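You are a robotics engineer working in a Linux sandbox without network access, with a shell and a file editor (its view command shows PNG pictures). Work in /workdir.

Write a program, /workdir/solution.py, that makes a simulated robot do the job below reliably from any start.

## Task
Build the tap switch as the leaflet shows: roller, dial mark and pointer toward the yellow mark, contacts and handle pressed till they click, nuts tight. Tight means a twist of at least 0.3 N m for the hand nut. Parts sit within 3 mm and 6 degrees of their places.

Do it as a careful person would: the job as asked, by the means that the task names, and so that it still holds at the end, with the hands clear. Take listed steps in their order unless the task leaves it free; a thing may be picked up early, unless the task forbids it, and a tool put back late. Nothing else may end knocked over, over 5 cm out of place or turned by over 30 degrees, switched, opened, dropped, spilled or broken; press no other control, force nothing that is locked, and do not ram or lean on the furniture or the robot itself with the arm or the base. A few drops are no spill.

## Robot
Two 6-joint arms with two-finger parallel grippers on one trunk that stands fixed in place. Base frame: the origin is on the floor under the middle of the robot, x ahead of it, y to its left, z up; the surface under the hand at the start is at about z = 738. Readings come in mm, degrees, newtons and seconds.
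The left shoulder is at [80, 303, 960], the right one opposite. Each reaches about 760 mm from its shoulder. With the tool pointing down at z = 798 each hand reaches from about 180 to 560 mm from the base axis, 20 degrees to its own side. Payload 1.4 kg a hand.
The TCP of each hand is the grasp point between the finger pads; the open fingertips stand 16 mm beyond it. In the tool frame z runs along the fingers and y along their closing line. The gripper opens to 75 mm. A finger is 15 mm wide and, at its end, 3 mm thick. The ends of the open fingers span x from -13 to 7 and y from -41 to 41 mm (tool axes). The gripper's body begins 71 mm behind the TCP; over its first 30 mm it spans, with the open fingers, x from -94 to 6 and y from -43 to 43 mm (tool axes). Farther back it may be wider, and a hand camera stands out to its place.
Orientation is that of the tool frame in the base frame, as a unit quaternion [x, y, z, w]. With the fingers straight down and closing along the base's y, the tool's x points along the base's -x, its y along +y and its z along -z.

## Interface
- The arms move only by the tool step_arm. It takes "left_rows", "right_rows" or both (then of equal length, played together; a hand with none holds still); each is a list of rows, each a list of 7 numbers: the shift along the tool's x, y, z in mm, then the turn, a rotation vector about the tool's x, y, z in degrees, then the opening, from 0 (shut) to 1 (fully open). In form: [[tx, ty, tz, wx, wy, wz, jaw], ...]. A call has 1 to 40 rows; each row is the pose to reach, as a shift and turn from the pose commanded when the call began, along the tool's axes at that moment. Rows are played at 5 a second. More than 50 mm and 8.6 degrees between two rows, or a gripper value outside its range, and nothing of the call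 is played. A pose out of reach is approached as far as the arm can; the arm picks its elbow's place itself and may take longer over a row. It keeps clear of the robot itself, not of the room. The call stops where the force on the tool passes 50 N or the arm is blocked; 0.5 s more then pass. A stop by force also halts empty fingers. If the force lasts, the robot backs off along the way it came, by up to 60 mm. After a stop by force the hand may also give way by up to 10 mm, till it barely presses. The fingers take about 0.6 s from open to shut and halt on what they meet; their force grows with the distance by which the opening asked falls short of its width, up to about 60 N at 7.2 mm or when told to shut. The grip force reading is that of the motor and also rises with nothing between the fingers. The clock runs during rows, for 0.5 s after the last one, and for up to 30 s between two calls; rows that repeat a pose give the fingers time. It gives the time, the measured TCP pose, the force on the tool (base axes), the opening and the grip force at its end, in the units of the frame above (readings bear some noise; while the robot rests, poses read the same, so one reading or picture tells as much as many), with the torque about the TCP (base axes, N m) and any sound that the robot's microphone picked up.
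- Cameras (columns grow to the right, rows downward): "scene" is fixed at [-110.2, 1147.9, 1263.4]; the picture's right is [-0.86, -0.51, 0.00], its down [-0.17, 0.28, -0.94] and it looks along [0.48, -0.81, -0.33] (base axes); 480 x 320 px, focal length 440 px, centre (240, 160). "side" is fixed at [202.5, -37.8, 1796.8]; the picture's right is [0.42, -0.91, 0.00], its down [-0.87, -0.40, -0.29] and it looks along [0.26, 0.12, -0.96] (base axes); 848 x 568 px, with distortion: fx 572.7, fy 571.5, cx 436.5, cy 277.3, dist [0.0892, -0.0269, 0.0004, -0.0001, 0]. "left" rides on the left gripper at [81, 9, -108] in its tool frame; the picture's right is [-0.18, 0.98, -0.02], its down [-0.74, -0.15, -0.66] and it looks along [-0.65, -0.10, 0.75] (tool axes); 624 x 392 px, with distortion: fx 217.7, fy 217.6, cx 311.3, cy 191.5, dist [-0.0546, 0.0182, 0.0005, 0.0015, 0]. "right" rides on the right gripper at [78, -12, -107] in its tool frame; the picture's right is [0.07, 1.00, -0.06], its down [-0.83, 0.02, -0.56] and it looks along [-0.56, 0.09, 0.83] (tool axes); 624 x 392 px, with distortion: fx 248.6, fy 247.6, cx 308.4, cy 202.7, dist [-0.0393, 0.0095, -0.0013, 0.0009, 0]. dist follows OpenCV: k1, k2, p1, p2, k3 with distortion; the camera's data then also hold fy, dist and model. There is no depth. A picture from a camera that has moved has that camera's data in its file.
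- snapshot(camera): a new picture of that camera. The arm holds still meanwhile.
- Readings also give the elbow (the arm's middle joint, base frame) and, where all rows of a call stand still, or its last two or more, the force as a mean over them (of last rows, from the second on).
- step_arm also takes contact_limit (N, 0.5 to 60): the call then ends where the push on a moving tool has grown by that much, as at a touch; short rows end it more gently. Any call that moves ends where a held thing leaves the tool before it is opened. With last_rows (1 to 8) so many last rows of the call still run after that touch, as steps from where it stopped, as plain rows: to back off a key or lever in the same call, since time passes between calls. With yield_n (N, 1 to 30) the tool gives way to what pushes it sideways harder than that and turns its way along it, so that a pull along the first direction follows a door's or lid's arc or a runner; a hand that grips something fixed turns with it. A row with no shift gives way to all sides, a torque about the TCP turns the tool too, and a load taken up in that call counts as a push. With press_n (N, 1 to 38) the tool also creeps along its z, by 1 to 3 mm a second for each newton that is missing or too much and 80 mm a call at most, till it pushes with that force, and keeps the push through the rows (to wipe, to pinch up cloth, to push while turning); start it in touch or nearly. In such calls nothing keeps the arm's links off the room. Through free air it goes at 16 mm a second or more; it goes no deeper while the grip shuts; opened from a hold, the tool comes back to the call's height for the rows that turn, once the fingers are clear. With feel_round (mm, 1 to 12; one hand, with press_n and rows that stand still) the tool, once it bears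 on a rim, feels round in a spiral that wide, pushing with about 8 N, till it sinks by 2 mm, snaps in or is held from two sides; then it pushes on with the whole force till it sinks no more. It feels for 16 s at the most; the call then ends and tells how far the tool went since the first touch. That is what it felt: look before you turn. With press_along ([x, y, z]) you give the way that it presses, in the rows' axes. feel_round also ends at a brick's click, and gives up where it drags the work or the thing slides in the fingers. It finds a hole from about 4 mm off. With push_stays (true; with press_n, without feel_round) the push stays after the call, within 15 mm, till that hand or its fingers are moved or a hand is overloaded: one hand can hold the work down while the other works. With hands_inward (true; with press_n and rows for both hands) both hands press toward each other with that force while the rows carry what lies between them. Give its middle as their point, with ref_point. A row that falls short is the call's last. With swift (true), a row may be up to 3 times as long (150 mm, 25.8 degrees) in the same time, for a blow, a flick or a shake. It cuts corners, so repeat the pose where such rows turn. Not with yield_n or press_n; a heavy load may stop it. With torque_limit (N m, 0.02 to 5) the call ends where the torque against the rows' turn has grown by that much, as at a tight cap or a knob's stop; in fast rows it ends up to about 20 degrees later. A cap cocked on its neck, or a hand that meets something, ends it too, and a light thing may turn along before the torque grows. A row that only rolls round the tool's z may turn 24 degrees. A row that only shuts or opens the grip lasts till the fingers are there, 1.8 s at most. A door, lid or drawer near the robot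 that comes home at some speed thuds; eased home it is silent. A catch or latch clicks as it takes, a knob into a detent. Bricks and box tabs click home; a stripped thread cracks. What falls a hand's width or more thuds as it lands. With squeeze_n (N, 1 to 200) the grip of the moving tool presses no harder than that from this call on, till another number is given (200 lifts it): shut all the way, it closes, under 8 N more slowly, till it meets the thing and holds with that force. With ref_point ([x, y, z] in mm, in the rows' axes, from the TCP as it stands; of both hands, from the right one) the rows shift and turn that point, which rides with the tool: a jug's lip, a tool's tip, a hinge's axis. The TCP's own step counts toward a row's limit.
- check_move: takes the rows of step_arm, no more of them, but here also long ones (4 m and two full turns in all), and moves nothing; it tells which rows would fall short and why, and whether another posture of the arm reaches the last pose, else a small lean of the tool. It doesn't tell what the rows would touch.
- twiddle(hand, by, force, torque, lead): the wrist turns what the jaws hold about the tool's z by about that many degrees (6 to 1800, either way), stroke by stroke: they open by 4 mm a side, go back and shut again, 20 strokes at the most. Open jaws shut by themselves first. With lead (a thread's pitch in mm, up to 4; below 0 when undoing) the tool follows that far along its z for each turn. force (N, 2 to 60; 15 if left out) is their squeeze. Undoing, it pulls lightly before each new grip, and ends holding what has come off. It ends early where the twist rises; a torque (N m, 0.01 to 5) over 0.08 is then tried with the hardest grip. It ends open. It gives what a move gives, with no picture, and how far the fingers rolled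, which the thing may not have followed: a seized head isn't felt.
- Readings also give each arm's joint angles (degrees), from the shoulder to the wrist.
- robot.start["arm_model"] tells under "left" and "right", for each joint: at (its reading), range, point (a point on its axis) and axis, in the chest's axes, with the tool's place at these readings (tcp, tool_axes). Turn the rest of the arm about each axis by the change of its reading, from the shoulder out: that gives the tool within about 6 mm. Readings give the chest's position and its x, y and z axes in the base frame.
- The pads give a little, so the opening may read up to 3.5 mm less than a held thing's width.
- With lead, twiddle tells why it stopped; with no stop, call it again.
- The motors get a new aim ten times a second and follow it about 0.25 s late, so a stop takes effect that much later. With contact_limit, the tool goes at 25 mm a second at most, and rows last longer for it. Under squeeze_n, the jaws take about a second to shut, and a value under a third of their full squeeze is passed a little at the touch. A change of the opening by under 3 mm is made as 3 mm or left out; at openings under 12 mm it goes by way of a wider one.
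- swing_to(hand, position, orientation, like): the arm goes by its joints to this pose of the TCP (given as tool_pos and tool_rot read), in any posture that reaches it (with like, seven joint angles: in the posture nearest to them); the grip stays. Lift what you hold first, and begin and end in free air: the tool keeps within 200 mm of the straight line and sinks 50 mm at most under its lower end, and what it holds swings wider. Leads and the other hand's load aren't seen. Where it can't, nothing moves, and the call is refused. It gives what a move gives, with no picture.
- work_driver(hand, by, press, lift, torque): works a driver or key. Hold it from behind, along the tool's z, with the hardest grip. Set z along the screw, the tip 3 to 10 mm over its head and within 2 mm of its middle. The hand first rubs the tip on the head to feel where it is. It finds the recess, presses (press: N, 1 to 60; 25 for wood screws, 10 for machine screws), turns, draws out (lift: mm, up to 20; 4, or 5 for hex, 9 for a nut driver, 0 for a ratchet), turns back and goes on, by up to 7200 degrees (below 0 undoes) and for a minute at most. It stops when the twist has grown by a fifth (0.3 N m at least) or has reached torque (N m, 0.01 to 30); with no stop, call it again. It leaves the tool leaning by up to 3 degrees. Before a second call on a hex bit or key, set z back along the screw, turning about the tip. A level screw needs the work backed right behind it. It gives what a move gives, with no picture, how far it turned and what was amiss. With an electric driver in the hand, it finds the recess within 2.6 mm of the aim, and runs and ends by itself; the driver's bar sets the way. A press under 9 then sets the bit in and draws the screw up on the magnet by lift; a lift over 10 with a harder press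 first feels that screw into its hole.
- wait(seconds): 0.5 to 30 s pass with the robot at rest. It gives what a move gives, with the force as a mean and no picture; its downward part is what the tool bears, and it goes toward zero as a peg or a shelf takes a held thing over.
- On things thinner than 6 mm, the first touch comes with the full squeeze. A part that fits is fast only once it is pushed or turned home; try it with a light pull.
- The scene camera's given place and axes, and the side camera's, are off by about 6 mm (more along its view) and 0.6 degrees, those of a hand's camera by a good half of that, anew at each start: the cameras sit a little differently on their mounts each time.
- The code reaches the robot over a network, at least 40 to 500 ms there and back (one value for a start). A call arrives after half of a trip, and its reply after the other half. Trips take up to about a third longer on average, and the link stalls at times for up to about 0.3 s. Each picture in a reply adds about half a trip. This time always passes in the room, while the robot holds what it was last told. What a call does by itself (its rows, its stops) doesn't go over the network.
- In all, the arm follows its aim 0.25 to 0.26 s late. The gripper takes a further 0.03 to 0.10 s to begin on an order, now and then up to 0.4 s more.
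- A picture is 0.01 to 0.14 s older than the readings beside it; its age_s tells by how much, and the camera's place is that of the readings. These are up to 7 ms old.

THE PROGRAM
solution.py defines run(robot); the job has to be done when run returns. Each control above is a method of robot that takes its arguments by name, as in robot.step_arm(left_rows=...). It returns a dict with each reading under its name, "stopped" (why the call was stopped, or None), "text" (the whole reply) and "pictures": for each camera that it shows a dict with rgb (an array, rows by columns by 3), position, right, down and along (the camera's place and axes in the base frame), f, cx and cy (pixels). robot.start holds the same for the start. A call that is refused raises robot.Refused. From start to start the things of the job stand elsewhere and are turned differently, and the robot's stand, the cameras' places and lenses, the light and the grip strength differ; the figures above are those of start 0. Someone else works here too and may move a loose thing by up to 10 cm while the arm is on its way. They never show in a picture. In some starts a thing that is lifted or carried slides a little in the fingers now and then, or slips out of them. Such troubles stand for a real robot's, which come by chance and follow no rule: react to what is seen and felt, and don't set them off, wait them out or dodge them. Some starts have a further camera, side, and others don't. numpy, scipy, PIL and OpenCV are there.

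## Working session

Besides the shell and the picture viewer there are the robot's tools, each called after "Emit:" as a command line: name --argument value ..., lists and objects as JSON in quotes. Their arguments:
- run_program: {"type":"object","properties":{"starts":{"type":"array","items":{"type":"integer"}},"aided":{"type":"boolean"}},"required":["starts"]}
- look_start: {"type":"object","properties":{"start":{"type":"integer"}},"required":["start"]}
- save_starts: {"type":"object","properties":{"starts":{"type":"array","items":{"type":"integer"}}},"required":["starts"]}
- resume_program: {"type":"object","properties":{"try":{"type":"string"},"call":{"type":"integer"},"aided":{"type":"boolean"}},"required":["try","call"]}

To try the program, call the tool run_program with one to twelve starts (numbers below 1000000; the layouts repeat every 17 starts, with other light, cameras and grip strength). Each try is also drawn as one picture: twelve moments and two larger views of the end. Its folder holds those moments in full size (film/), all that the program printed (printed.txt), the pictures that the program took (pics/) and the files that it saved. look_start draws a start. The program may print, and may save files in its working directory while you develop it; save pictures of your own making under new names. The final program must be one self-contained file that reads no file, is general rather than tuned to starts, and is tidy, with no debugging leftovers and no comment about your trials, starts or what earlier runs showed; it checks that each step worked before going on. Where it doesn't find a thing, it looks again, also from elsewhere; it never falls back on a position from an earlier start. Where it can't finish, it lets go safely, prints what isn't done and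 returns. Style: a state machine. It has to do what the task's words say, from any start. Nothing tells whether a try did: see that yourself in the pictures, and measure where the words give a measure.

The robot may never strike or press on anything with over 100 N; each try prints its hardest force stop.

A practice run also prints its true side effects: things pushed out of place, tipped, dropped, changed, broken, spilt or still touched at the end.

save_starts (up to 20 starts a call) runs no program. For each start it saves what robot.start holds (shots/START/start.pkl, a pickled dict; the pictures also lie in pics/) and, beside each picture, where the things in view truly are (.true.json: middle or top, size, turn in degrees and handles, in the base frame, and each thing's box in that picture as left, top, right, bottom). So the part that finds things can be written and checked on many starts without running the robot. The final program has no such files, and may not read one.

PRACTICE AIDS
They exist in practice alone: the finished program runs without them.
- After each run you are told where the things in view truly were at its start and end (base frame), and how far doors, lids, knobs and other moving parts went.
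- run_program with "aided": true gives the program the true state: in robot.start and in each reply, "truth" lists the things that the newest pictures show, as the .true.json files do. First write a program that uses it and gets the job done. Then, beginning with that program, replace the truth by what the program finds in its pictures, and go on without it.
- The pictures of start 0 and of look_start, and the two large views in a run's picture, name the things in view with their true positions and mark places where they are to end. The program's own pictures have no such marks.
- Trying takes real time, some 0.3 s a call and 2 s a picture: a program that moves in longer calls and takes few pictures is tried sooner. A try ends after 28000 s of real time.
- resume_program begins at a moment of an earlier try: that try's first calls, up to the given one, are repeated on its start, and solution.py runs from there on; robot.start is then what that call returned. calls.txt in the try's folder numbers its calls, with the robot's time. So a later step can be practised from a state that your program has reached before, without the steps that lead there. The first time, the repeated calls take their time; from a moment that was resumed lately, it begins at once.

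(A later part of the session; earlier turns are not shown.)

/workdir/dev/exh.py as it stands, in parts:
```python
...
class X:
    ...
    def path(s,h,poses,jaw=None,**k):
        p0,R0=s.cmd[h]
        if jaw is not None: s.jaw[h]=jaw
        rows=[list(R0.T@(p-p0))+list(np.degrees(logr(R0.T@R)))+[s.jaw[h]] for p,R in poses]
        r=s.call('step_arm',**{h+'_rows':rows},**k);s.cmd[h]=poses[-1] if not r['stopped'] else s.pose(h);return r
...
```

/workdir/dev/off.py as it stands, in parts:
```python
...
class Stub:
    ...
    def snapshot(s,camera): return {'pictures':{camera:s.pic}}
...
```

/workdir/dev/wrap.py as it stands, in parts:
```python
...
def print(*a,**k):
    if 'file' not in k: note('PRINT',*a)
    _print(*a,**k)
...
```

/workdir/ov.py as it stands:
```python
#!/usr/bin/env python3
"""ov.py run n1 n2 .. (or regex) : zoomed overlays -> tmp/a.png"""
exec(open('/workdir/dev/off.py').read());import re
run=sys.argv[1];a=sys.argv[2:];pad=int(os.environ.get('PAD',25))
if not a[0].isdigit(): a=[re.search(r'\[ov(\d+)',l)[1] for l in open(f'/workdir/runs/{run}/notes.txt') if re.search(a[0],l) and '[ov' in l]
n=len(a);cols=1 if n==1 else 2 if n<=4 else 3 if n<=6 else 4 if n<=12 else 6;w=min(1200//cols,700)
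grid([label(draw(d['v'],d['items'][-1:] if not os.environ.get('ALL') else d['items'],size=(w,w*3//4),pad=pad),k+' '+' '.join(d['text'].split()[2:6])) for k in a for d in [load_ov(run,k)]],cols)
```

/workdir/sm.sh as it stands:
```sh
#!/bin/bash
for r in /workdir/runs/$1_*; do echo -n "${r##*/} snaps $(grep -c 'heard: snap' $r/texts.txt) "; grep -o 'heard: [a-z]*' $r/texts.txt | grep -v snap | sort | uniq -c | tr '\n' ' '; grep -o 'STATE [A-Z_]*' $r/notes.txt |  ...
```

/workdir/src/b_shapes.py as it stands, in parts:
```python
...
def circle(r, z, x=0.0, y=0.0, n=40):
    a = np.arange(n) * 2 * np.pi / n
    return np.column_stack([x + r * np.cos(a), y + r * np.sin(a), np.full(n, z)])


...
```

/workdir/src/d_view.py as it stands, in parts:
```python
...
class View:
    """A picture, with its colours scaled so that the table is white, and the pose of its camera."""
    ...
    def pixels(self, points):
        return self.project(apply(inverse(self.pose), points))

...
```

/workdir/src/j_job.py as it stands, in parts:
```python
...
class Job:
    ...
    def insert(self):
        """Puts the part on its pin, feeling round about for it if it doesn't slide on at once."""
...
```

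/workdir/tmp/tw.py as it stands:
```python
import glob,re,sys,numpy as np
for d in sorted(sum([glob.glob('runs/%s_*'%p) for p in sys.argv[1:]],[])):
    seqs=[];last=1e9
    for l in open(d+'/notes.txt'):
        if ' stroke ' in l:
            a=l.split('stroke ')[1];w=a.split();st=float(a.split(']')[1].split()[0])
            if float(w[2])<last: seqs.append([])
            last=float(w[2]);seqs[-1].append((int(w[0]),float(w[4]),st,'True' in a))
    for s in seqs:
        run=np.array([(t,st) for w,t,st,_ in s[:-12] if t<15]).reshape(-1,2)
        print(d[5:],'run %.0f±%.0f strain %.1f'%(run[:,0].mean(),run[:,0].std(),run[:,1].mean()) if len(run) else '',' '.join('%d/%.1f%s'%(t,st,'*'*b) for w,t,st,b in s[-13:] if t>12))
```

Emit:
run_program --starts '[70,72,73,74,75,77,80,81,84]'

```text
start 70: the program ran to its end; ended at 1320 s after 511 calls; force stops 0; side effects: none; picture: runs/029_start70/film.png
truly, at the start (base frame, mm): tap switch base middle [539.0, -63.0, 781.0], turned -109.0 degrees; rotor middle [412.0, 217.0, 768.0], turned 58.0 degrees; spacer middle [405.0, 97.0, 757.0], turned 156.0 degrees; spacer middle [528.0, 157.0, 757.0], turned -156.0 degrees; dial plate middle [590.0, -295.0, 752.0], turned -91.0 degrees; fixed contact middle [414.0, 12.0, 741.0], turned 16.0 degrees; fixed contact middle [610.0, 87.0, 741.0], turned -142.0 degrees; fixed contact middle [451.0, 260.0, 741.0], turned 106.0 degrees; fixed contact middle [523.0, 280.0, 741.0], turned -122.0 degrees; fixed contact middle [565.0, 216.0, 741.0], turned 92.0 degrees; fixed contact middle [462.0, 374.0, 741.0], turned 152.0 degrees; hand nut middle [395.0, 279.0, 744.0], turned -36.0 degrees; hand nut middle [378.0, -65.0, 744.0], turned 3.0 degrees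; pointer handle middle [410.0, -292.0, 747.0], turned 130.0 degrees
truly, at the end (base frame, mm): tap switch base middle [314.0, 5.0, 781.0], turned 157.0 degrees; rotor middle [412.0, 217.0, 768.0], turned 58.0 degrees; spacer middle [405.0, 97.0, 757.0], turned 156.0 degrees; spacer middle [537.0, 155.0, 757.0], turned -156.0 degrees; dial plate middle [590.0, -295.0, 752.0], turned -91.0 degrees; fixed contact middle [310.0, 41.0, 774.0], turned 24.0 degrees; fixed contact middle [610.0, 87.0, 741.0], turned -142.0 degrees; fixed contact middle [281.0, 19.0, 774.0], turned -54.0 degrees; fixed contact middle [319.0, -31.0, 774.0], turned 37.0 degrees; fixed contact middle [285.0, -17.0, 774.0], turned 7.0 degrees; fixed contact middle [348.0, -9.0, 774.0], turned 81.0 degrees; hand nut middle [395.0, 279.0, 744.0], turned -36.0 degrees; hand nut middle [354.0, -237.0, 744.0], turned 63.0 degrees; pointer handle middle [410.0, -292.0, 747.0], turned 130.0 degrees; leaflet middle [809.0, -47.0, 858.0], turned -97.0 degrees

start 72: the program ran to its end; ended at 680 s after 315 calls; force stops 0; side effects: ts rotor on the floor; picture: runs/029_start72/film.png
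truly, at the start (base frame, mm): tap switch base middle [394.0, 123.0, 788.0], turned -177.0 degrees; rotor middle [347.0, -30.0, 775.0], turned 84.0 degrees; spacer middle [331.0, 308.0, 764.0], turned 76.0 degrees; spacer middle [512.0, 289.0, 764.0], turned -120.0 degrees; dial plate middle [675.0, -143.0, 760.0], turned -84.0 degrees; fixed contact middle [439.0, 278.0, 749.0], turned 173.0 degrees; fixed contact middle [581.0, 174.0, 749.0], turned -136.0 degrees; fixed contact middle [635.0, 142.0, 749.0], turned 3.0 degrees; fixed contact middle [386.0, 470.0, 749.0], turned 163.0 degrees; fixed contact middle [510.0, -135.0, 749.0], turned 110.0 degrees; fixed contact middle [553.0, 373.0, 749.0], turned 52.0 degrees; hand nut middle [497.0, 363.0, 751.0], turned 36.0 degrees; hand nut middle [682.0, 497.0, 751.0], turned 148.0 degrees; pointer handle middle [565.0, 86.0, 754.0], turned 68.0 degrees
truly, at the end (base frame, mm): tap switch base middle [278.0, 18.0, 788.0], turned -86.0 degrees; rotor middle [-12.0, -651.0, 14.0], turned 49.0 degrees; spacer middle [331.0, 308.0, 764.0], turned 76.0 degrees; spacer middle [512.0, 289.0, 764.0], turned -120.0 degrees; dial plate middle [675.0, -143.0, 760.0], turned -84.0 degrees; fixed contact middle [439.0, 278.0, 749.0], turned 173.0 degrees; fixed contact middle [581.0, 174.0, 749.0], turned -136.0 degrees; fixed contact middle [635.0, 142.0, 749.0], turned 3.0 degrees; fixed contact middle [386.0, 470.0, 749.0], turned 163.0 degrees; fixed contact middle [510.0, -135.0, 749.0], turned 110.0 degrees; fixed contact middle [553.0, 373.0, 749.0], turned 52.0 degrees; hand nut middle [497.0, 363.0, 751.0], turned 36.0 degrees; hand nut middle [682.0, 497.0, 751.0], turned 148.0 degrees; pointer handle middle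 [565.0, 86.0, 754.0], turned 68.0 degrees

start 73: the program ran to its end; ended at 1439 s after 677 calls; force stops 0; side effects: none; picture: runs/029_start73/film.png
truly, at the start (base frame, mm): tap switch base middle [582.0, 60.0, 788.0], turned -68.0 degrees; rotor middle [649.0, 255.0, 775.0], turned 162.0 degrees; spacer middle [395.0, -193.0, 764.0], turned -131.0 degrees; spacer middle [445.0, 84.0, 764.0], turned 36.0 degrees; dial plate middle [660.0, -230.0, 760.0], turned -80.0 degrees; fixed contact middle [538.0, -139.0, 749.0], turned 138.0 degrees; fixed contact middle [685.0, 161.0, 749.0], turned -80.0 degrees; fixed contact middle [511.0, 259.0, 749.0], turned 3.0 degrees; fixed contact middle [458.0, 189.0, 749.0], turned -128.0 degrees; fixed contact middle [450.0, -116.0, 749.0], turned -9.0 degrees; fixed contact middle [409.0, 368.0, 749.0], turned -88.0 degrees; hand nut middle [419.0, 258.0, 751.0], turned 161.0 degrees; hand nut middle [550.0, -242.0, 751.0], turned -89.0 degrees; pointer handle middle [412.0, -35.0, 754.0], turned 153.0 degrees
truly, at the end (base frame, mm): tap switch base middle [335.0, -4.0, 788.0], turned -171.0 degrees; rotor middle [333.0, 8.0, 802.0], turned -171.0 degrees; spacer middle [407.0, 7.0, 790.0], turned 63.0 degrees; spacer middle [263.0, -15.0, 790.0], turned 2.0 degrees; dial plate middle [335.0, -4.0, 816.0], turned -171.0 degrees; fixed contact middle [370.0, 1.0, 781.0], turned -125.0 degrees; fixed contact middle [357.0, -32.0, 781.0], turned 68.0 degrees; fixed contact middle [313.0, 23.0, 781.0], turned 34.0 degrees; fixed contact middle [348.0, 29.0, 781.0], turned -101.0 degrees; fixed contact middle [323.0, -37.0, 781.0], turned 14.0 degrees; fixed contact middle [301.0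, -10.0, 781.0], turned 1.0 degrees; hand nut middle [264.0, -15.0, 829.0], turned 114.0 degrees; hand nut middle [407.0, 7.0, 829.0], turned 85.0 degrees; pointer handle middle [335.0, -6.0, 835.0], turned -171.0 degrees

start 74: the program ran to its end; ended at 1476 s after 627 calls; force stops 0; side effects: none; picture: runs/029_start74/film.png
truly, at the start (base frame, mm): tap switch base middle [572.0, -121.0, 790.0], turned -9.0 degrees; rotor middle [513.0, -478.0, 778.0], turned -110.0 degrees; spacer middle [362.0, -11.0, 766.0], turned -115.0 degrees; spacer middle [369.0, -126.0, 766.0], turned -41.0 degrees; dial plate middle [660.0, -391.0, 761.0], turned -79.0 degrees; fixed contact middle [375.0, -174.0, 750.0], turned 29.0 degrees; fixed contact middle [498.0, 186.0, 750.0], turned 65.0 degrees; fixed contact middle [328.0, -494.0, 750.0], turned -3.0 degrees; fixed contact middle [449.0, 85.0, 750.0], turned -173.0 degrees; fixed contact middle [527.0, 277.0, 750.0], turned -66.0 degrees; fixed contact middle [527.0, 107.0, 750.0], turned -161.0 degrees; hand nut middle [393.0, -76.0, 753.0], turned -112.0 degrees; hand nut middle [447.0, -199.0, 753.0], turned -120.0 degrees; pointer handle middle [460.0, -353.0, 756.0], turned 177.0 degrees
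truly, at the end (base frame, mm): tap switch base middle [337.0, -3.0, 790.0], turned -32.0 degrees; rotor middle [329.0, -14.0, 805.0], turned -32.0 degrees; spacer middle [271.0, 37.0, 793.0], turned 96.0 degrees; spacer middle [400.0, -42.0, 793.0], turned 0.0 degrees; dial plate middle [337.0, -3.0, 820.0], turned -31.0 degrees; fixed contact middle [304.0, -20.0, 783.0], turned -32.0 degrees; fixed contact middle [305.0, 17.0, 783.0], turned 29.0 degrees; fixed contact middle [336.0, -40.0, 783.0], turned 171.0 degrees; fixed contact middle [369.0, 15.0, 783.0], turned -78.0 degrees; fixed contact middle [338.0, 34.0, 783.0], turned -90.0 degrees; fixed contact middle [368.0, -22.0, 783.0], turned 94.0 degrees; hand nut middle [401.0, -42.0, 833.0], turned -106.0 degrees; hand nut middle [272.0, 37.0, 833.0], turned 1.0 degrees; pointer handle middle [337.0, -1.0, 840.0], turned -32.0 degrees
TOW: the right arm fell short of its aim

start 75: the program ran to its end; ended at 1320 s after 595 calls; force stops 0; side effects: none; picture: runs/029_start75/film.png
truly, at the start (base frame, mm): tap switch base middle [523.0, 70.0, 780.0], turned -93.0 degrees; rotor middle [297.0, -148.0, 768.0], turned 171.0 degrees; spacer middle [674.0, 47.0, 757.0], turned -128.0 degrees; spacer middle [628.0, 160.0, 757.0], turned 116.0 degrees; dial plate middle [591.0, -239.0, 753.0], turned -100.0 degrees; fixed contact middle [514.0, -131.0, 742.0], turned -102.0 degrees; fixed contact middle [493.0, 247.0, 742.0], turned -164.0 degrees; fixed contact middle [358.0, -319.0, 742.0], turned 76.0 degrees; fixed contact middle [611.0, -46.0, 742.0], turned 174.0 degrees; fixed contact middle [642.0, 379.0, 742.0], turned -122.0 degrees; fixed contact middle [412.0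, -114.0, 742.0], turned 161.0 degrees; hand nut middle [538.0, 381.0, 744.0], turned 0.0 degrees; hand nut middle [332.0, -19.0, 744.0], turned 118.0 degrees; pointer handle middle [485.0, -297.0, 747.0], turned -9.0 degrees
truly, at the end (base frame, mm): tap switch base middle [324.0, 17.0, 780.0], turned 24.0 degrees; rotor middle [329.0, 5.0, 795.0], turned 25.0 degrees; spacer middle [391.0, 48.0, 783.0], turned 125.0 degrees; spacer middle [258.0, -14.0, 783.0], turned 135.0 degrees; dial plate middle [324.0, 17.0, 809.0], turned 24.0 degrees; fixed contact middle [292.0, 2.0, 773.0], turned 13.0 degrees; fixed contact middle [328.0, 52.0, 773.0], turned -56.0 degrees; fixed contact middle [321.0, -19.0, 773.0], turned -44.0 degrees; fixed contact middle [357.0, 31.0, 773.0], turned -164.0 degrees; fixed contact middle [353.0, -4.0, 773.0], turned 167.0 degrees; fixed contact middle [296.0, 38.0, 773.0], turned -46.0 degrees; hand nut middle [391.0, 47.0, 822.0], turned -145.0 degrees; hand nut middle [258.0, -13.0, 822.0], turned -120.0 degrees; pointer handle middle [323.0, 18.0, 828.0], turned 25.0 degrees

start 77: the program ran to its end; ended at 1319 s after 599 calls; force stops 0; side effects: none; picture: runs/029_start77/film.png
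truly, at the start (base frame, mm): tap switch base middle [506.0, -113.0, 776.0], turned -71.0 degrees; rotor middle [586.0, 245.0, 764.0], turned -88.0 degrees; spacer middle [556.0, 120.0, 753.0], turned -117.0 degrees; spacer middle [352.0, -152.0, 753.0], turned 92.0 degrees; dial plate middle [569.0, -343.0, 750.0], turned -102.0 degrees; fixed contact middle [338.0, 77.0, 739.0], turned -83.0 degrees; fixed contact middle [400.0, 43.0, 739.0], turned 133.0 degrees; fixed contact middle [478.0, 116.0, 739.0], turned -24.0 degrees; fixed contact middle [482.0, -393.0, 739.0], turned -163.0 degrees; fixed contact middle [439.0, 256.0, 739.0], turned 111.0 degrees; fixed contact middle [572.0, 171.0, 739.0], turned -138.0 degrees; hand nut middle [314.0, -45.0, 741.0], turned 59.0 degrees; hand nut middle [406.0, -356.0, 741.0], turned 64.0 degrees; pointer handle middle [621.0, -117.0, 744.0], turned 164.0 degrees
truly, at the end (base frame, mm): tap switch base middle [349.0, 21.0, 776.0], turned 12.0 degrees; rotor middle [352.0, 9.0, 790.0], turned 12.0 degrees; spacer middle [419.0, 35.0, 779.0], turned -143.0 degrees; spacer middle [279.0, 7.0, 779.0], turned 112.0 degrees; dial plate middle [349.0, 20.0, 804.0], turned 12.0 degrees; fixed contact middle [338.0, -12.0, 770.0], turned -46.0 degrees; fixed contact middle [326.0, 47.0, 770.0], turned 158.0 degrees; fixed contact middle [360.0, 54.0, 770.0], turned -27.0 degrees; fixed contact middle [315.0, 14.0, 770.0], turned -45.0 degrees; fixed contact middle [383.0, 28.0, 770.0], turned -103.0 degrees; fixed contact middle [372.0, -5.0, 770.0], turned 17.0 degrees; hand nut middle [279.0, 6.0, 817.0], turned 134.0 degrees; hand nut middle [419.0, 36.0, 817.0], turned -95.0 degrees; pointer handle middle [349.0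, 23.0, 823.0], turned 11.0 degrees

start 80: the program ran to its end; ended at 1406 s after 693 calls; force stops 0; side effects: none; picture: runs/029_start80/film.png
truly, at the start (base frame, mm): tap switch base middle [547.0, -1.0, 796.0], turned -115.0 degrees; rotor middle [447.0, -216.0, 783.0], turned 177.0 degrees; spacer middle [279.0, 177.0, 771.0], turned -1.0 degrees; spacer middle [565.0, 257.0, 771.0], turned -18.0 degrees; dial plate middle [614.0, -222.0, 766.0], turned -89.0 degrees; fixed contact middle [322.0, 354.0, 755.0], turned 28.0 degrees; fixed contact middle [555.0, 369.0, 755.0], turned -150.0 degrees; fixed contact middle [363.0, -293.0, 755.0], turned 83.0 degrees; fixed contact middle [385.0, 19.0, 755.0], turned -117.0 degrees; fixed contact middle [320.0, 23.0, 755.0], turned 74.0 degrees; fixed contact middle [396.0, 124.0, 755.0], turned -49.0 degrees; hand nut middle [548.0, 216.0, 757.0], turned 62.0 degrees; hand nut middle [517.0, -160.0, 757.0], turned 138.0 degrees; pointer handle middle [531.0, -406.0, 760.0], turned 50.0 degrees
truly, at the end (base frame, mm): tap switch base middle [328.0, 14.0, 796.0], turned 172.0 degrees; rotor middle [330.0, 27.0, 811.0], turned 171.0 degrees; spacer middle [250.0, 24.0, 799.0], turned -8.0 degrees; spacer middle [405.0, 2.0, 799.0], turned -60.0 degrees; dial plate middle [327.0, 13.0, 826.0], turned 172.0 degrees; fixed contact middle [365.0, 8.0, 789.0], turned 116.0 degrees; fixed contact middle [351.0, 43.0, 789.0], turned -99.0 degrees; fixed contact middle [290.0, 19.0, 789.0], turned 7.0 degrees; fixed contact middle [304.0, -16.0, 789.0], turned -6.0 degrees; fixed contact middle [314.0, 49.0, 789.0], turned -155.0 degrees; fixed contact middle [342.0, -22.0,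 789.0], turned 115.0 degrees; hand nut middle [405.0, 2.0, 840.0], turned -121.0 degrees; hand nut middle [251.0, 25.0, 840.0], turned -52.0 degrees; pointer handle middle [327.0, 12.0, 847.0], turned 172.0 degrees

start 81: the program ran to its end; ended at 1336 s after 587 calls; force stops 0; side effects: none; picture: runs/029_start81/film.png
truly, at the start (base frame, mm): tap switch base middle [522.0, 26.0, 785.0], turned -93.0 degrees; rotor middle [323.0, 88.0, 773.0], turned 167.0 degrees; spacer middle [298.0, 5.0, 763.0], turned 46.0 degrees; spacer middle [509.0, 249.0, 763.0], turned -28.0 degrees; dial plate middle [587.0, -213.0, 760.0], turned -92.0 degrees; fixed contact middle [495.0, -332.0, 749.0], turned -12.0 degrees; fixed contact middle [472.0, -125.0, 749.0], turned -5.0 degrees; fixed contact middle [616.0, 95.0, 749.0], turned 87.0 degrees; fixed contact middle [326.0, 173.0, 749.0], turned -88.0 degrees; fixed contact middle [418.0, -349.0, 749.0], turned 5.0 degrees; fixed contact middle [538.0, 414.0, 749.0], turned 113.0 degrees; hand nut middle [436.0, 239.0, 751.0], turned -85.0 degrees; hand nut middle [630.0, 303.0, 751.0], turned 109.0 degrees; pointer handle middle [624.0, 169.0, 753.0], turned 94.0 degrees
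truly, at the end (base frame, mm): tap switch base middle [335.0, -10.0, 785.0], turned 0.0 degrees; rotor middle [335.0, -22.0, 798.0], turned 0.0 degrees; spacer middle [266.0, -10.0, 788.0], turned -54.0 degrees; spacer middle [404.0, -10.0, 788.0], turned 116.0 degrees; dial plate middle [335.0, -10.0, 812.0], turned 0.0 degrees; fixed contact middle [302.0, -10.0, 778.0], turned 17.0 degrees; fixed contact middle [318.0, -39.0, 778.0], turned -35.0 degrees; fixed contact middle [369.0, -10.0, 778.0], turned -106.0 degrees; fixed contact middle [319.0, 19.0, 778.0], turned 50.0 degrees; fixed contact middle [352.0, -39.0, 778.0], turned -61.0 degrees; fixed contact middle [352.0, 19.0, 778.0], turned -122.0 degrees; hand nut middle [267.0, -10.0, 824.0], turned 137.0 degrees; hand nut middle [404.0, -10.0, 824.0], turned -169.0 degrees; pointer handle middle [335.0, -8.0, 830.0], turned 0.0 degrees
TIGHTEN: the left arm fell short of its aim

start 84: the program ran to its end; ended at 1439 s after 631 calls; force stops 0; side effects: none; picture: runs/029_start84/film.png
truly, at the start (base frame, mm): tap switch base middle [521.0, -30.0, 788.0], turned -91.0 degrees; rotor middle [603.0, 156.0, 775.0], turned 177.0 degrees; spacer middle [656.0, -65.0, 763.0], turned -163.0 degrees; spacer middle [382.0, 43.0, 763.0], turned -94.0 degrees; dial plate middle [592.0, -314.0, 758.0], turned -108.0 degrees; fixed contact middle [402.0, 119.0, 747.0], turned -177.0 degrees; fixed contact middle [480.0, 275.0, 747.0], turned -125.0 degrees; fixed contact middle [551.0, 111.0, 747.0], turned 57.0 degrees; fixed contact middle [542.0, 335.0, 747.0], turned -139.0 degrees; fixed contact middle [685.0, 20.0, 747.0], turned 135.0 degrees; fixed contact middle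 [542.0, 247.0, 747.0], turned 15.0 degrees; hand nut middle [419.0, 0.0, 749.0], turned -26.0 degrees; hand nut middle [508.0, -222.0, 749.0], turned -90.0 degrees; pointer handle middle [460.0, -191.0, 752.0], turned -7.0 degrees
truly, at the end (base frame, mm): tap switch base middle [323.0, 8.0, 788.0], turned 50.0 degrees; rotor middle [333.0, -1.0, 804.0], turned 49.0 degrees; spacer middle [373.0, 66.0, 791.0], turned -91.0 degrees; spacer middle [272.0, -52.0, 791.0], turned 6.0 degrees; dial plate middle [323.0, 9.0, 819.0], turned 49.0 degrees; fixed contact middle [336.0, -28.0, 781.0], turned -73.0 degrees; fixed contact middle [310.0, 43.0, 781.0], turned 22.0 degrees; fixed contact middle [285.0, 14.0, 781.0], turned 24.0 degrees; fixed contact middle [347.0, 37.0, 781.0], turned 35.0 degrees; fixed contact middle [360.0, 1.0, 781.0], turned -68.0 degrees; fixed contact middle [298.0, -21.0, 781.0], turned 78.0 degrees; hand nut middle [373.0, 67.0, 832.0], turned 111.0 degrees; hand nut middle [272.0, -52.0, 832.0], turned 69.0 degrees; pointer handle middle [321.0, 9.0, 839.0], turned 49.0 degrees
TOW: the right arm fell short of its aim
```

```bash
cd /workdir; ./sm.sh 029; python3 tmp/tw.py 029 | cut -c1-150; cat runs/029_start72/printed.txt | head; cat lg.sh; W=190 ./lg.sh 029_start72 | head -70
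```

```text
029_start70 snaps 5 FIND_BASE:3 PLAN:72 SEARCH:2 SURVEY:1 TOW:3 maxtry 0 511 1319s cpu 75.9 MB 205
029_start72 snaps 0       1 heard: thud FIND_BASE:1 PLAN:17 SEARCH:14 SURVEY:1 TOW:1 maxtry  315 680s cpu 114.6 MB 206
029_start73 snaps 7 FIND_BASE:2 NUDGE:1 PLAN:35 SEARCH:1 SURVEY:1 TOW:2 maxtry 0 677 1439s cpu 40.0 MB 205
029_start74 snaps 7 FIND_BASE:2 NUDGE:1 PLAN:36 RECOVER:1 SEARCH:1 SURVEY:1 TOW:2 maxtry 1 627 1476s cpu 42.0 MB 205
029_start75 snaps 7 FIND_BASE:2 NUDGE:1 PLAN:35 SEARCH:1 SURVEY:1 TOW:2 maxtry 0 595 1320s cpu 41.4 MB 206
029_start77 snaps 7 FIND_BASE:2 PLAN:36 SEARCH:1 SURVEY:1 TOW:2 maxtry 0 599 1319s cpu 39.7 MB 205
029_start80 snaps 7 FIND_BASE:2 NUDGE:1 PLAN:30 SEARCH:1 SURVEY:1 TOW:2 maxtry 0 693 1406s cpu 36.7 MB 206
029_start81 snaps 7 FIND_BASE:2 PLAN:31 RECOVER:1 SURVEY:1 TOW:2 maxtry 0 587 1336s cpu 34.8 MB 205
029_start84 snaps 7 FIND_BASE:3 NUDGE:1 PLAN:35 RECOVER:1 SEARCH:1 SURVEY:1 TOW:3 maxtry 0 631 1439s cpu 46.5 MB 205
029_start73 run 4±2 strain -0.1 34/2.9 41/3.6 50/4.1 54/4.4 61/4.6
029_start73 run 2±2 strain 0.4 24/2.8 34/3.1 32/3.3 43/4.6 59/5.1 64/4.8
029_start74 run 2±4 strain 0.8 24/2.2 28/2.3 38/2.3 41/2.5 48/3.2 54/3.7 66/4.2
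029_start74 run 7±2 strain 0.8 29/2.8 37/3.4 52/3.7 53/4.0 69/4.2
029_start75 run 4±3 strain 0.4 27/2.9 44/3.6 56/3.9 58/4.4 56/4.2 46/3.7 36/3.3 29/2.6 35/2.7 45/3.7 49/4.2
029_start75  31/3.2 47/4.4 60/4.5
029_start77 run 2±3 strain 0.2 17/2.0 19/1.7 30/2.2 41/2.8 43/3.1 51/3.2 53/3.6 46/3.5 40/3.0 30/2.2 21/1.9
029_start77 run -1±3 strain 0.4 18/1.5 26/1.7 36/1.9 33/2.9 40/3.4 42/3.3 44/3.3 53/3.7 47/3.3 37/2.7 24/2.4
029_start80 run 2±0 strain 0.4 23/3.1 53/4.2 50/4.5 55/5.1 63/4.9
029_start80 run 4±3 strain 0.4 18/1.7 26/1.7 28/2.5 33/3.3 43/3.5 48/3.5 56/3.8 52/3.5 48/2.8 38/3.3 43/3.5
029_start81 run 3±2 strain 0.3 30/2.8 40/3.9 46/3.8 49/4.3 47/3.9 54/4.1 47/4.1 39/3.6 24/2.9 20/2.6 34/3.6
029_start81 run 5±3 strain 0.3 36/3.1 48/3.8 54/4.2 39/4.4 53/4.8 49/4.6 46/4.1 34/3.2 30/3.1 31/3.5 49/4.0
029_start84 run 3±3 strain 0.2 36/3.0 42/4.0 55/4.5 67/5.1
029_start84 run 5±4 strain 0.8 35/3.0 48/4.2 68/4.6
#!/bin/bash
# lg.sh run [regex]
grep -v ' STATE ' /workdir/runs/$1/notes.txt | grep -E "${2:-.}" | sed -E 's/ +/ /g; s/\[ /[/g; s/ \]/]/g; s/array//g; s/-0\.([] ])/0\1/g; s/\.([] ,])/\1/g' | cut -c1-${W:-170}
34 52s base [404.5 135] 87.3 [380 137.2 758.8] [61.6 5.1] [True True]
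51 101s calibrated 20 13 99.9 741.4 [397.9 117 -177.8] [-9.9 1.1 -1 -0.2 -1.1 -0.6 -0.2 1.1 -0.2 -3.8 0.3 -1.3 0.8 -0.2 -1 0.1 0.1 0] [9.9 -1.1 0.1 -0.1 -1.5 -0.1 -0.1 1.6 0.4 2.3 -1.4 -1.4 
51 101s dial plate [(1.02, ([675, -154, 757]), 1.0)]
51 101s rotor [(1.04, ([336, -35, 741]), 1.0)]
51 101s handle [(1.13, ([572, 76, 741]), 1.0), (0.55, ([695, 486, 741]), 1.0), (0.5, ([498, 357, 741]), 1.0)]
51 101s spacer [(1.07, ([518, 281, 741]), 1.0), (1.05, ([337, 303, 741]), 1.0)]
51 101s hand nut [(1.16, ([504, 357, 741]), 1.0), (1.03, ([692, 489, 741]), 1.0)]
51 101s contact [(1.21, ([568, 373, 748]), 0.0), (1.18, ([652, 134, 748]), -0.0), (1.18, ([653, 133, 748]), 0.0), (1.16, ([578, 158, 748]), 0.0), (1.15, ([434, 274, 748]), -0.0), (1.15, ([57
51 101s contact [(1.14, ([508, -131, 748]), -0.0), (0.9, ([384, 469, 748]), -0.0), (0.35, ([807, 207, 748]), 0.0), (0.34, ([780, 79, 748]), 0.0)]
54 118s right rotor Move 1.2 73.0 100.0 [335.5 -34.9 741.4] [-1 0.4 0 -0.1 0 -0.6] [ov1]
55 121s down [0.1 -0.4 1 0.1 -0.1 -0.2]
56 122s gripped 11.5 12.0 [-0.8 -0.9 0 -0.1 0.1 0]
58 127s in hand 76.3 79.8 73.0 [0.3 0.4 0.5 -0.3 -0.6 -0.5] 11.5 [ov2]
59 129s set [-0.1 0.9 0.3 0 0.1 -0.2] [256.6 -162.5 741.4] [-0.2 0.9 0.3 0 0.1 -0.2]
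64 140s base 90.9 82.8 [0.2 0.6 -1.2 0.2 0.2 0] [ov3]
73 153s towed 12.1 [-8.6 3.6 -2 1.1 2.1 0.8] 7.8 [325 0] -119.8
93 201s base [316 3.8] 82.6 [281.9 14.4 768] [76.3 6.3] [True True]
93 201s calibrated 8 8 99.9 742.5 [280.5 13.7 -87.3] [-10.6 0.9 0.7 -0.1 -1 -0.6 -0.2 1.1 -0.2 -3.8 0.3 -1.4 0.6 0 -1.2 0.1 0.1 0] [10.6 -0.9 -1.8 -0.2 -1.3 -0.1 0 1.2 0.2 2.7 -1.4 -1.3 0.7 
93 201s refresh rotor 3.7 100.0 [0 0 0 0 0 0]
93 201s rotor [(0.35, ([733, 85, 743]), 1.0), (0.28, ([738, 99, 752]), 0.0), (0.25, ([770, 99, 752]), 0.0)]
93 201s rotor [(0.35, ([733, 85, 743]), 1.0), (0.28, ([738, 99, 752]), 0.0), (0.25, ([770, 99, 752]), 0.0)]
97 215s refresh hand nut 31.1 100.0 [0 0 0 0 0 0]
97 215s refresh contact 93.3 100.0 [-0.4 8 0 0 0 0.8]
97 215s rotor [(0.38, ([765, 259, 743]), 1.0), (0.34, ([633, 112, 743]), 1.0), (0.33, ([783, 260, 752]), 0.0)]
97 215s rotor [(0.38, ([765, 259, 743]), 1.0), (0.34, ([633, 112, 743]), 1.0), (0.33, ([783, 260, 752]), 0.0)]
99 222s refresh hand nut 40.6 100.0 [0 0 0 0 0 0]
99 222s rotor [(0.35, ([765, 259, 743]), 1.0), (0.31, ([743, 72, 743]), 1.0), (0.29, ([452, 248, 743]), 1.0)]
99 222s rotor [(0.35, ([765, 259, 743]), 1.0), (0.31, ([743, 72, 743]), 1.0), (0.29, ([452, 248, 743]), 1.0)]
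124 266s refresh spacer 81.2 100.0 [1.4 -8.1 0 0 0 7]
124 266s refresh contact 89.2 100.0 [22.8 -7.3 0 0 0 -178.3]
124 266s rotor [(0.36, ([763, 209, 743]), 1.0), (0.31, ([735, 87, 743]), 1.0), (0.26, ([765, 204, 752]), 0.0)]
124 266s rotor [(0.36, ([763, 209, 743]), 1.0), (0.31, ([735, 87, 743]), 1.0), (0.26, ([765, 204, 752]), 0.0)]
128 285s rotor [(0.42, ([774, 210, 743]), 1.0), (0.33, ([733, 83, 743]), 1.0), (0.33, ([774, 202, 752]), 0.0)]
128 285s rotor [(0.42, ([774, 210, 743]), 1.0), (0.33, ([733, 83, 743]), 1.0), (0.33, ([774, 202, 752]), 0.0)]
130 290s rotor [(0.42, ([757, 207, 743]), 1.0), (0.33, ([764, 89, 743]), 1.0), (0.28, ([736, 97, 752]), 0.0)]
130 290s rotor [(0.42, ([757, 207, 743]), 1.0), (0.33, ([764, 89, 743]), 1.0), (0.28, ([736, 97, 752]), 0.0)]
155 334s rotor [(0.36, ([756, 217, 743]), 1.0), (0.34, ([735, 75, 743]), 1.0), (0.27, ([781, 188, 752]), 0.0)]
155 334s rotor [(0.36, ([756, 217, 743]), 1.0), (0.34, ([735, 75, 743]), 1.0), (0.27, ([781, 188, 752]), 0.0)]
160 354s rotor [(0.33, ([781, 213, 743]), 1.0), (0.31, ([775, 208, 743]), 1.0), (0.29, ([743, 91, 743]), 1.0)]
160 354s rotor [(0.33, ([781, 213, 743]), 1.0), (0.31, ([775, 208, 743]), 1.0), (0.29, ([743, 91, 743]), 1.0)]
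162 361s rotor [(0.33, ([775, 205, 743]), 1.0), (0.32, ([779, 213, 743]), 1.0), (0.3, ([586, 156, 743]), 1.0)]
162 361s rotor [(0.33, ([775, 205, 743]), 1.0), (0.32, ([779, 213, 743]), 1.0), (0.3, ([586, 156, 743]), 1.0)]
187 407s refresh contact 65.6 100.0 [8.5 -14.9 -0.1 -0.2 0.5 -179.5]
187 407s rotor [(0.38, ([761, 189, 743]), 1.0), (0.32, ([733, 81, 743]), 1.0), (0.31, ([385, 444, 743]), 1.0)]
187 407s rotor [(0.38, ([761, 189, 743]), 1.0), (0.32, ([733, 81, 743]), 1.0), (0.31, ([385, 444, 743]), 1.0)]
192 429s refresh contact 93.9 100.0 [-10.9 18.6 0.1 -0.2 0.5 -178.7]
192 429s rotor [(0.36, ([569, 182, 743]), 1.0), (0.33, ([649, 140, 743]), 1.0), (0.33, ([762, 186, 743]), 1.0)]
192 429s rotor [(0.36, ([569, 182, 743]), 1.0), (0.33, ([649, 140, 743]), 1.0), (0.33, ([762, 186, 743]), 1.0)]
194 436s rotor [(0.37, ([747, 208, 743]), 1.0), (0.36, ([739, 89, 743]), 1.0), (0.32, ([596, 171, 743]), 1.0)]
194 436s rotor [(0.37, ([747, 208, 743]), 1.0), (0.36, ([739, 89, 743]), 1.0), (0.32, ([596, 171, 743]), 1.0)]
219 482s refresh contact 76.8 100.0 [16.2 15.9 -0.1 -0.5 -0.4 -178.9]
219 482s refresh contact 82.1 100.0 [23.9 -2.8 0 -0.4 0 -179.6]
219 482s rotor [(0.39, ([758, 193, 743]), 1.0), (0.28, ([733, 78, 743]), 1.0), (0.28, ([380, 448, 743]), 1.0)]
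219 482s rotor [(0.39, ([758, 193, 743]), 1.0), (0.28, ([733, 78, 743]), 1.0), (0.28, ([380, 448, 743]), 1.0)]
224 499s refresh contact 93.9 100.0 [-14.9 -15.7 0.1 0.5 0.4 179.7]
224 499s rotor [(0.46, ([761, 202, 743]), 1.0), (0.36, ([395, 441, 743]), 1.0), (0.35, ([735, 85, 743]), 1.0)]
224 499s rotor [(0.46, ([761, 202, 743]), 1.0), (0.36, ([395, 441, 743]), 1.0), (0.35, ([735, 85, 743]), 1.0)]
226 505s rotor [(0.44, ([759, 200, 743]), 1.0), (0.37, ([395, 441, 743]), 1.0), (0.31, ([733, 78, 743]), 1.0)]
226 505s rotor [(0.44, ([759, 200, 743]), 1.0), (0.37, ([395, 441, 743]), 1.0), (0.31, ([733, 78, 743]), 1.0)]
251 549s refresh contact 91.2 100.0 [-22.7 8.1 0 -0.1 0.1 -179.4]
251 549s rotor [(0.37, ([756, 193, 743]), 1.0), (0.3, ([733, 78, 743]), 1.0), (0.28, ([750, 192, 752]), 0.0)]
251 549s rotor [(0.37, ([756, 193, 743]), 1.0), (0.3, ([733, 78, 743]), 1.0), (0.28, ([750, 192, 752]), 0.0)]
256 565s rotor [(0.38, ([760, 199, 743]), 1.0), (0.35, ([737, 82, 743]), 1.0), (0.35, ([402, 437, 752]), 0.0)]
256 565s rotor [(0.38, ([760, 199, 743]), 1.0), (0.35, ([737, 82, 743]), 1.0), (0.35, ([402, 437, 752]), 0.0)]
258 570s rotor [(0.37, ([762, 197, 743]), 1.0), (0.35, ([402, 437, 752]), 0.0), (0.34, ([737, 82, 743]), 1.0)]
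258 570s rotor [(0.37, ([762, 197, 743]), 1.0), (0.35, ([402, 437, 752]), 0.0), (0.34, ([737, 82, 743]), 1.0)]
283 614s refresh contact 91.7 100.0 [-24.2 2.3 0.1 0.5 -0.1 178.9]
283 614s refresh contact 86.3 100.0 [22.2 -9.8 0 0.2 -0.1 179.8]
283 614s rotor [(0.36, ([761, 202, 743]), 1.0), (0.28, ([733, 81, 743]), 1.0), (0.22, ([755, 233, 752]), 0.0)]
283 614s rotor [(0.36, ([761, 202, 743]), 1.0), (0.28, ([733, 81, 743]), 1.0), (0.22, ([755, 233, 752]), 0.0)]
```

View /workdir/runs/029_start72/film.png

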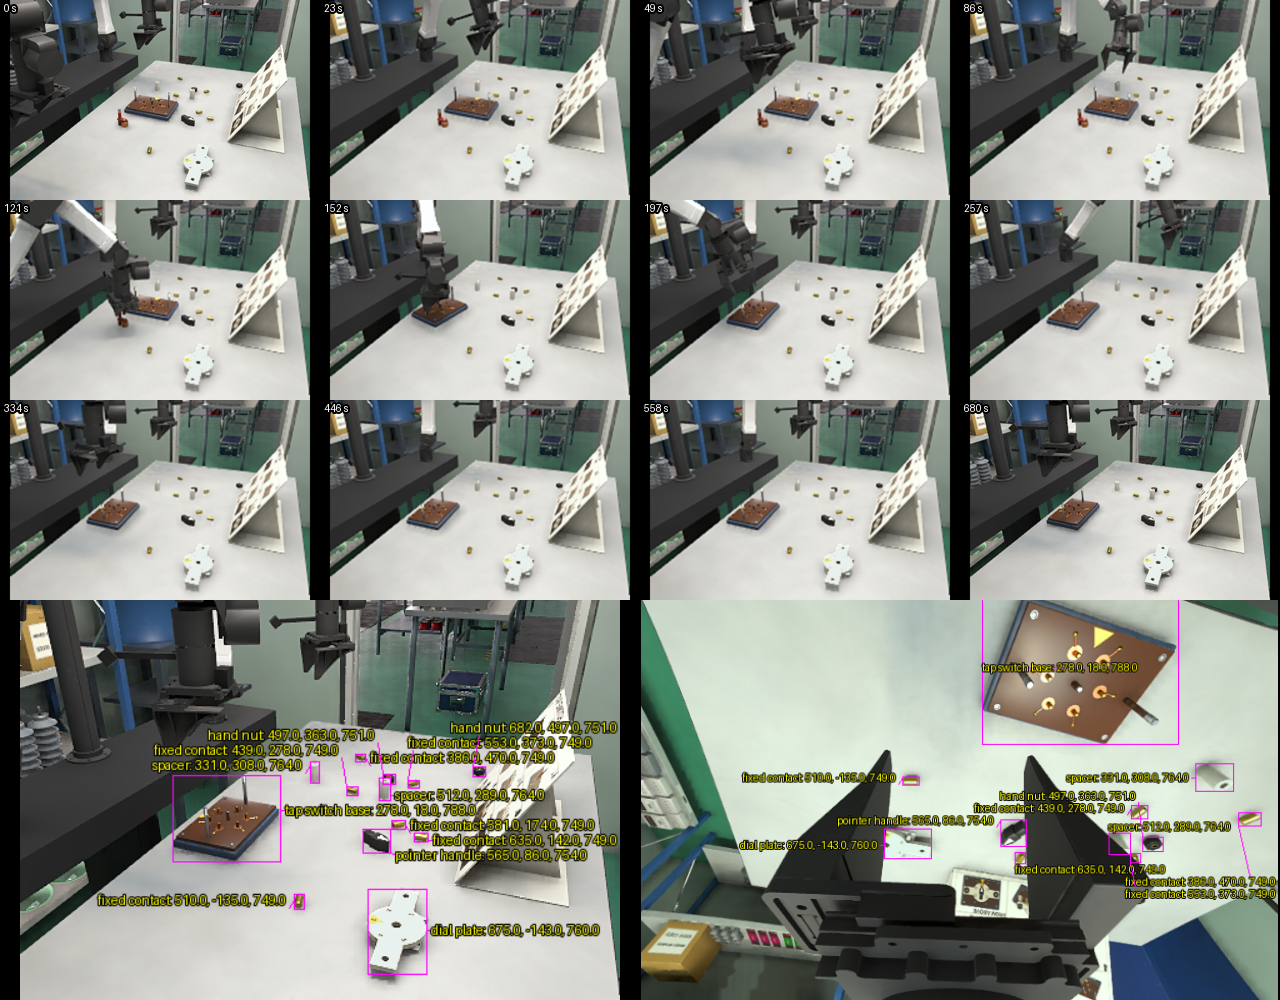

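```bash
cd /workdir && awk '$1>=56 && $1<=76' runs/029_start72/texts.txt | cut -c1-190; ./ov.py 029_start72 1 2 3; ls runs/029_start72/film
```

```text
56 122.5 step_arm {'right_rows': 2, 'squeeze_n': 35} [331.6, -19.2, 802.5] 11.5 [1.3, 0.7, 0.8]   {}
57 127.0 step_arm {'right_rows': 19} [252.3, -145.0, 826.2] 11.5 [0.5, 0.5, -1.2]   {}
59 129.2 step_arm {'right_rows': 6} [253.2, -143.8, 798.1] 11.5 [-0.4, -0.5, 2.4]   {}
60 130.5 step_arm {'right_rows': 2} [253.3, -143.9, 798.0] 25.5 [0.6, 0.2, 4.8]   {}
61 131.8 step_arm {'right_rows': 3} [253.3, -144.4, 833.3] 25.5 [2.1, 0.9, -0.9]   {}
62 136.2 step_arm {'right_rows': 17} [251.7, -483.7, 961.7] 25.5 [0.0, 0.0, -0.8]   {}
63 140.1 step_arm {'left_rows': 16} [320.6, 123.5, 878.1] 32.2 [-0.5, 0.4, -0.5]   {}
65 142.3 step_arm {'left_rows': 6} [322.8, 123.9, 806.3] 32.2 [-0.7, -0.6, 0.3]   {}
66 143.6 step_arm {'left_rows': 2, 'squeeze_n': 200} [323.1, 125.3, 805.5] 7.0 [0.3, 0.6, 0.2]   {}
67 145.1 step_arm {'left_rows': 4} [307.3, 105.9, 805.8] 7.0 [6.5, 5.2, -2.2]  heard: thud, thud {'heard': 'thud, thud'}
68 146.6 step_arm {'left_rows': 4} [291.1, 74.2, 805.8] 7.0 [8.0, 7.1, -0.8]   {}
69 147.9 step_arm {'left_rows': 3} [279.8, 52.4, 805.6] 7.0 [0.6, 11.5, -0.9]   {}
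70 149.2 step_arm {'left_rows': 3} [272.1, 29.6, 806.0] 7.4 [4.6, 5.5, -4.0]   {}
71 150.4 step_arm {'left_rows': 3} [270.8, 4.9, 806.2] 7.4 [-5.2, 10.5, -5.5]   {}
72 151.7 step_arm {'left_rows': 3} [274.1, -20.0, 805.5] 7.8 [-3.2, 7.6, -3.8]   {}
73 153.0 step_arm {'left_rows': 3} [282.0, -46.6, 805.4] 7.8 [-4.6, 8.7, -10.4]   {}
74 154.1 step_arm {'left_rows': 2} [285.0, -47.6, 805.1] 7.4 [2.4, -1.9, 0.4]   {}
75 155.4 step_arm {'left_rows': 2} [283.0, -46.3, 804.8] 22.6 [0.3, 0.4, -0.9]   {}
76 157.1 step_arm {'left_rows': 5} [283.3, -44.4, 864.0] 22.6 [0.7, 0.0, 0.1]   {}
00_0s.png
01_23s.png
02_49s.png
03_86s.png
04_121s.png
05_152s.png
06_197s.png
07_257s.png
08_334s.png
09_446s.png
10_558s.png
11_680s.png
```

View /workdir/tmp/a.png

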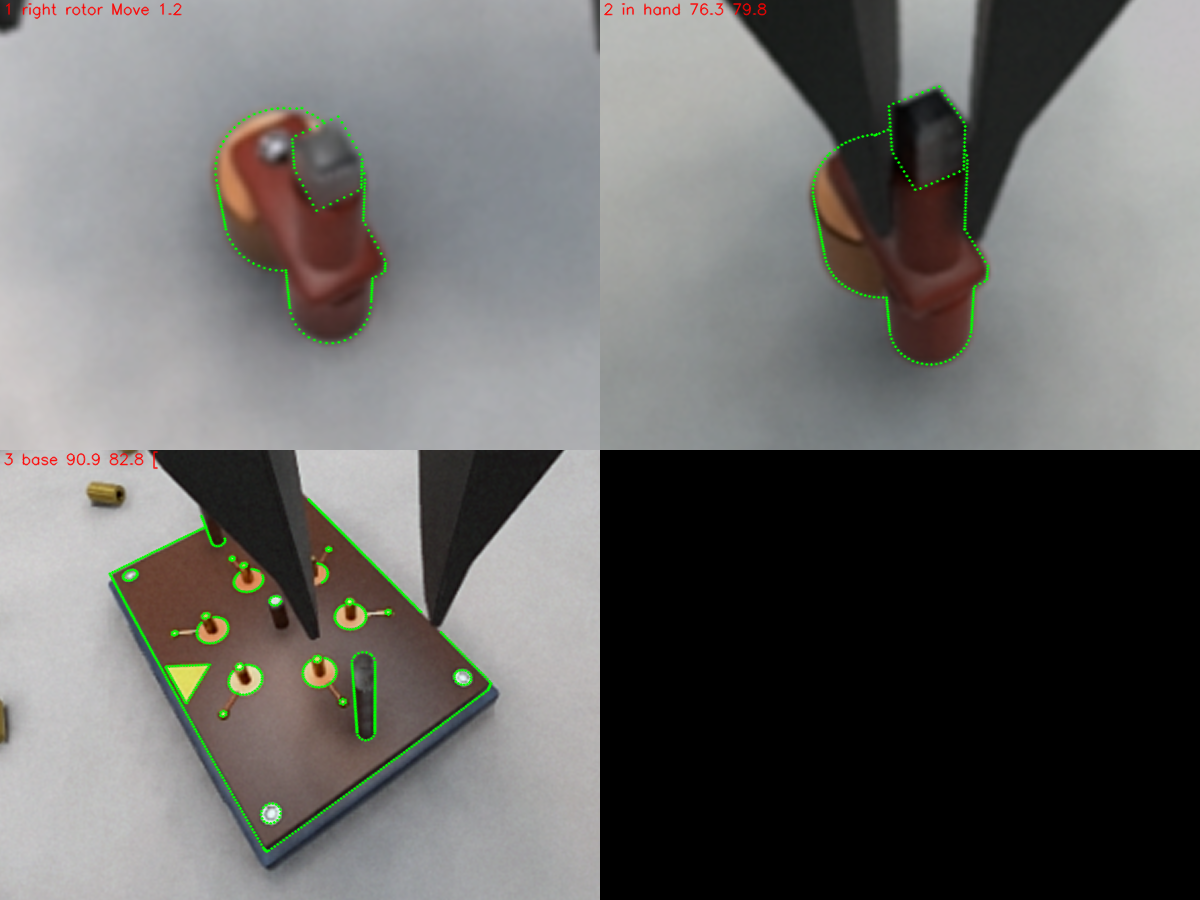

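```bash
cd /workdir && python3 - <<'E'
import cv2,pickle,numpy as np,sys
sys.path.insert(0,'dev')
exec(''.join(open(f).read() for f in sorted(__import__('glob').glob('src/[a-d]*.py'))))
ims=[]
for k in (58,64):
    d=pickle.load(open(f'runs/029_start72/lk/{k}.pkl','rb'));v=View.__new__(View);v.__dict__.update(d)
    im=cv2.resize(cv2.imread(f'runs/029_start72/lk/{k}.png'),None,fx=1.6,fy=1.6,interpolation=cv2.INTER_CUBIC)
    for p in v.pixels(circle(25,741,256.6,-162.5)): cv2.circle(im,tuple((p*1.6).astype(int).tolist()),1,(0,255,0),-1)
    for x in (150,200):
        for p in v.pixels(np.array([(x,y,741) for y in range(-600,600,10)])): cv2.circle(im,tuple((p*1.6).astype(int).tolist()),1,(0,0,255),-1)
    ims.append(im[::-1,::-1])
cv2.imwrite('tmp/b72.png',np.vstack(ims))
E
```

```text
(no output)
```

View /workdir/tmp/b72.png

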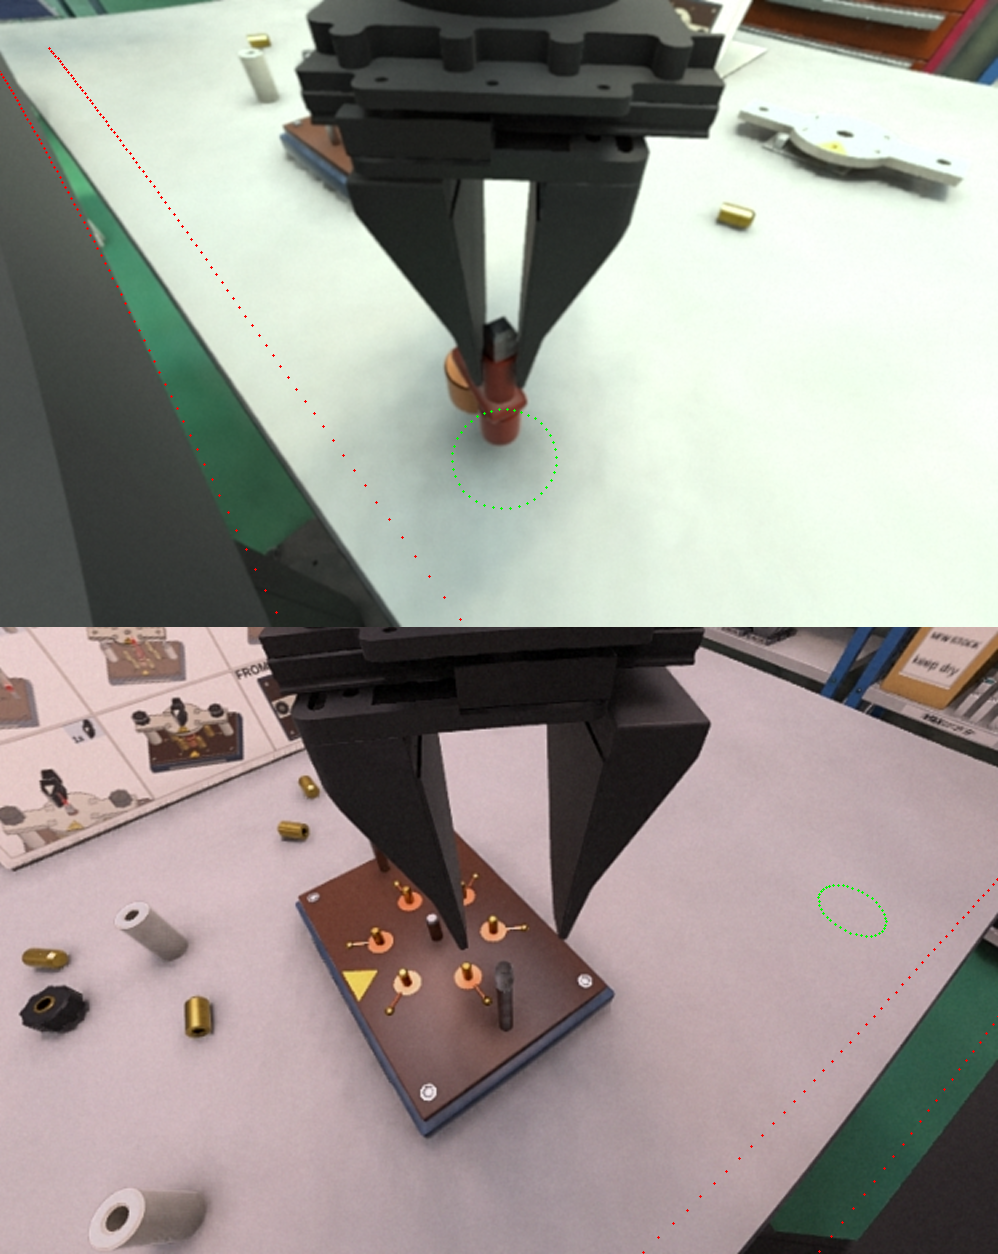

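```bash
cd /workdir && sed -n 56,63p runs/029_start72/calls.txt | cut -c1-160; cat > solution.py <<'E'
import cv2,numpy as np
def run(robot):
    ims=[]
    def snap():
        im=robot.snapshot(camera='right')['pictures']['right']['rgb'][::-1,::-1,::-1]
        ims.append(cv2.resize(im[130:340,200:420],None,fx=2,fy=2,interpolation=cv2.INTER_CUBIC))
    snap()
    for dz in (-8,-8,-8,-12,-20):
        r=robot.step_arm(right_rows=[[0,0,dz,0,0,0,26/75]]*2);print(r['right_tool_pos'],r['right_width'],r['right_wrist_force']);snap()
    cv2.imwrite('/workdir/tmp/r72.png',np.vstack([np.hstack(ims[:3]),np.hstack(ims[3:])]))
E
```

```text
56 122.5 s step_arm
57 127.0 s step_arm
58 127.2 s snapshot
59 129.2 s step_arm
60 130.5 s step_arm
61 131.8 s step_arm
62 136.2 s step_arm
63 140.1 s step_arm
```

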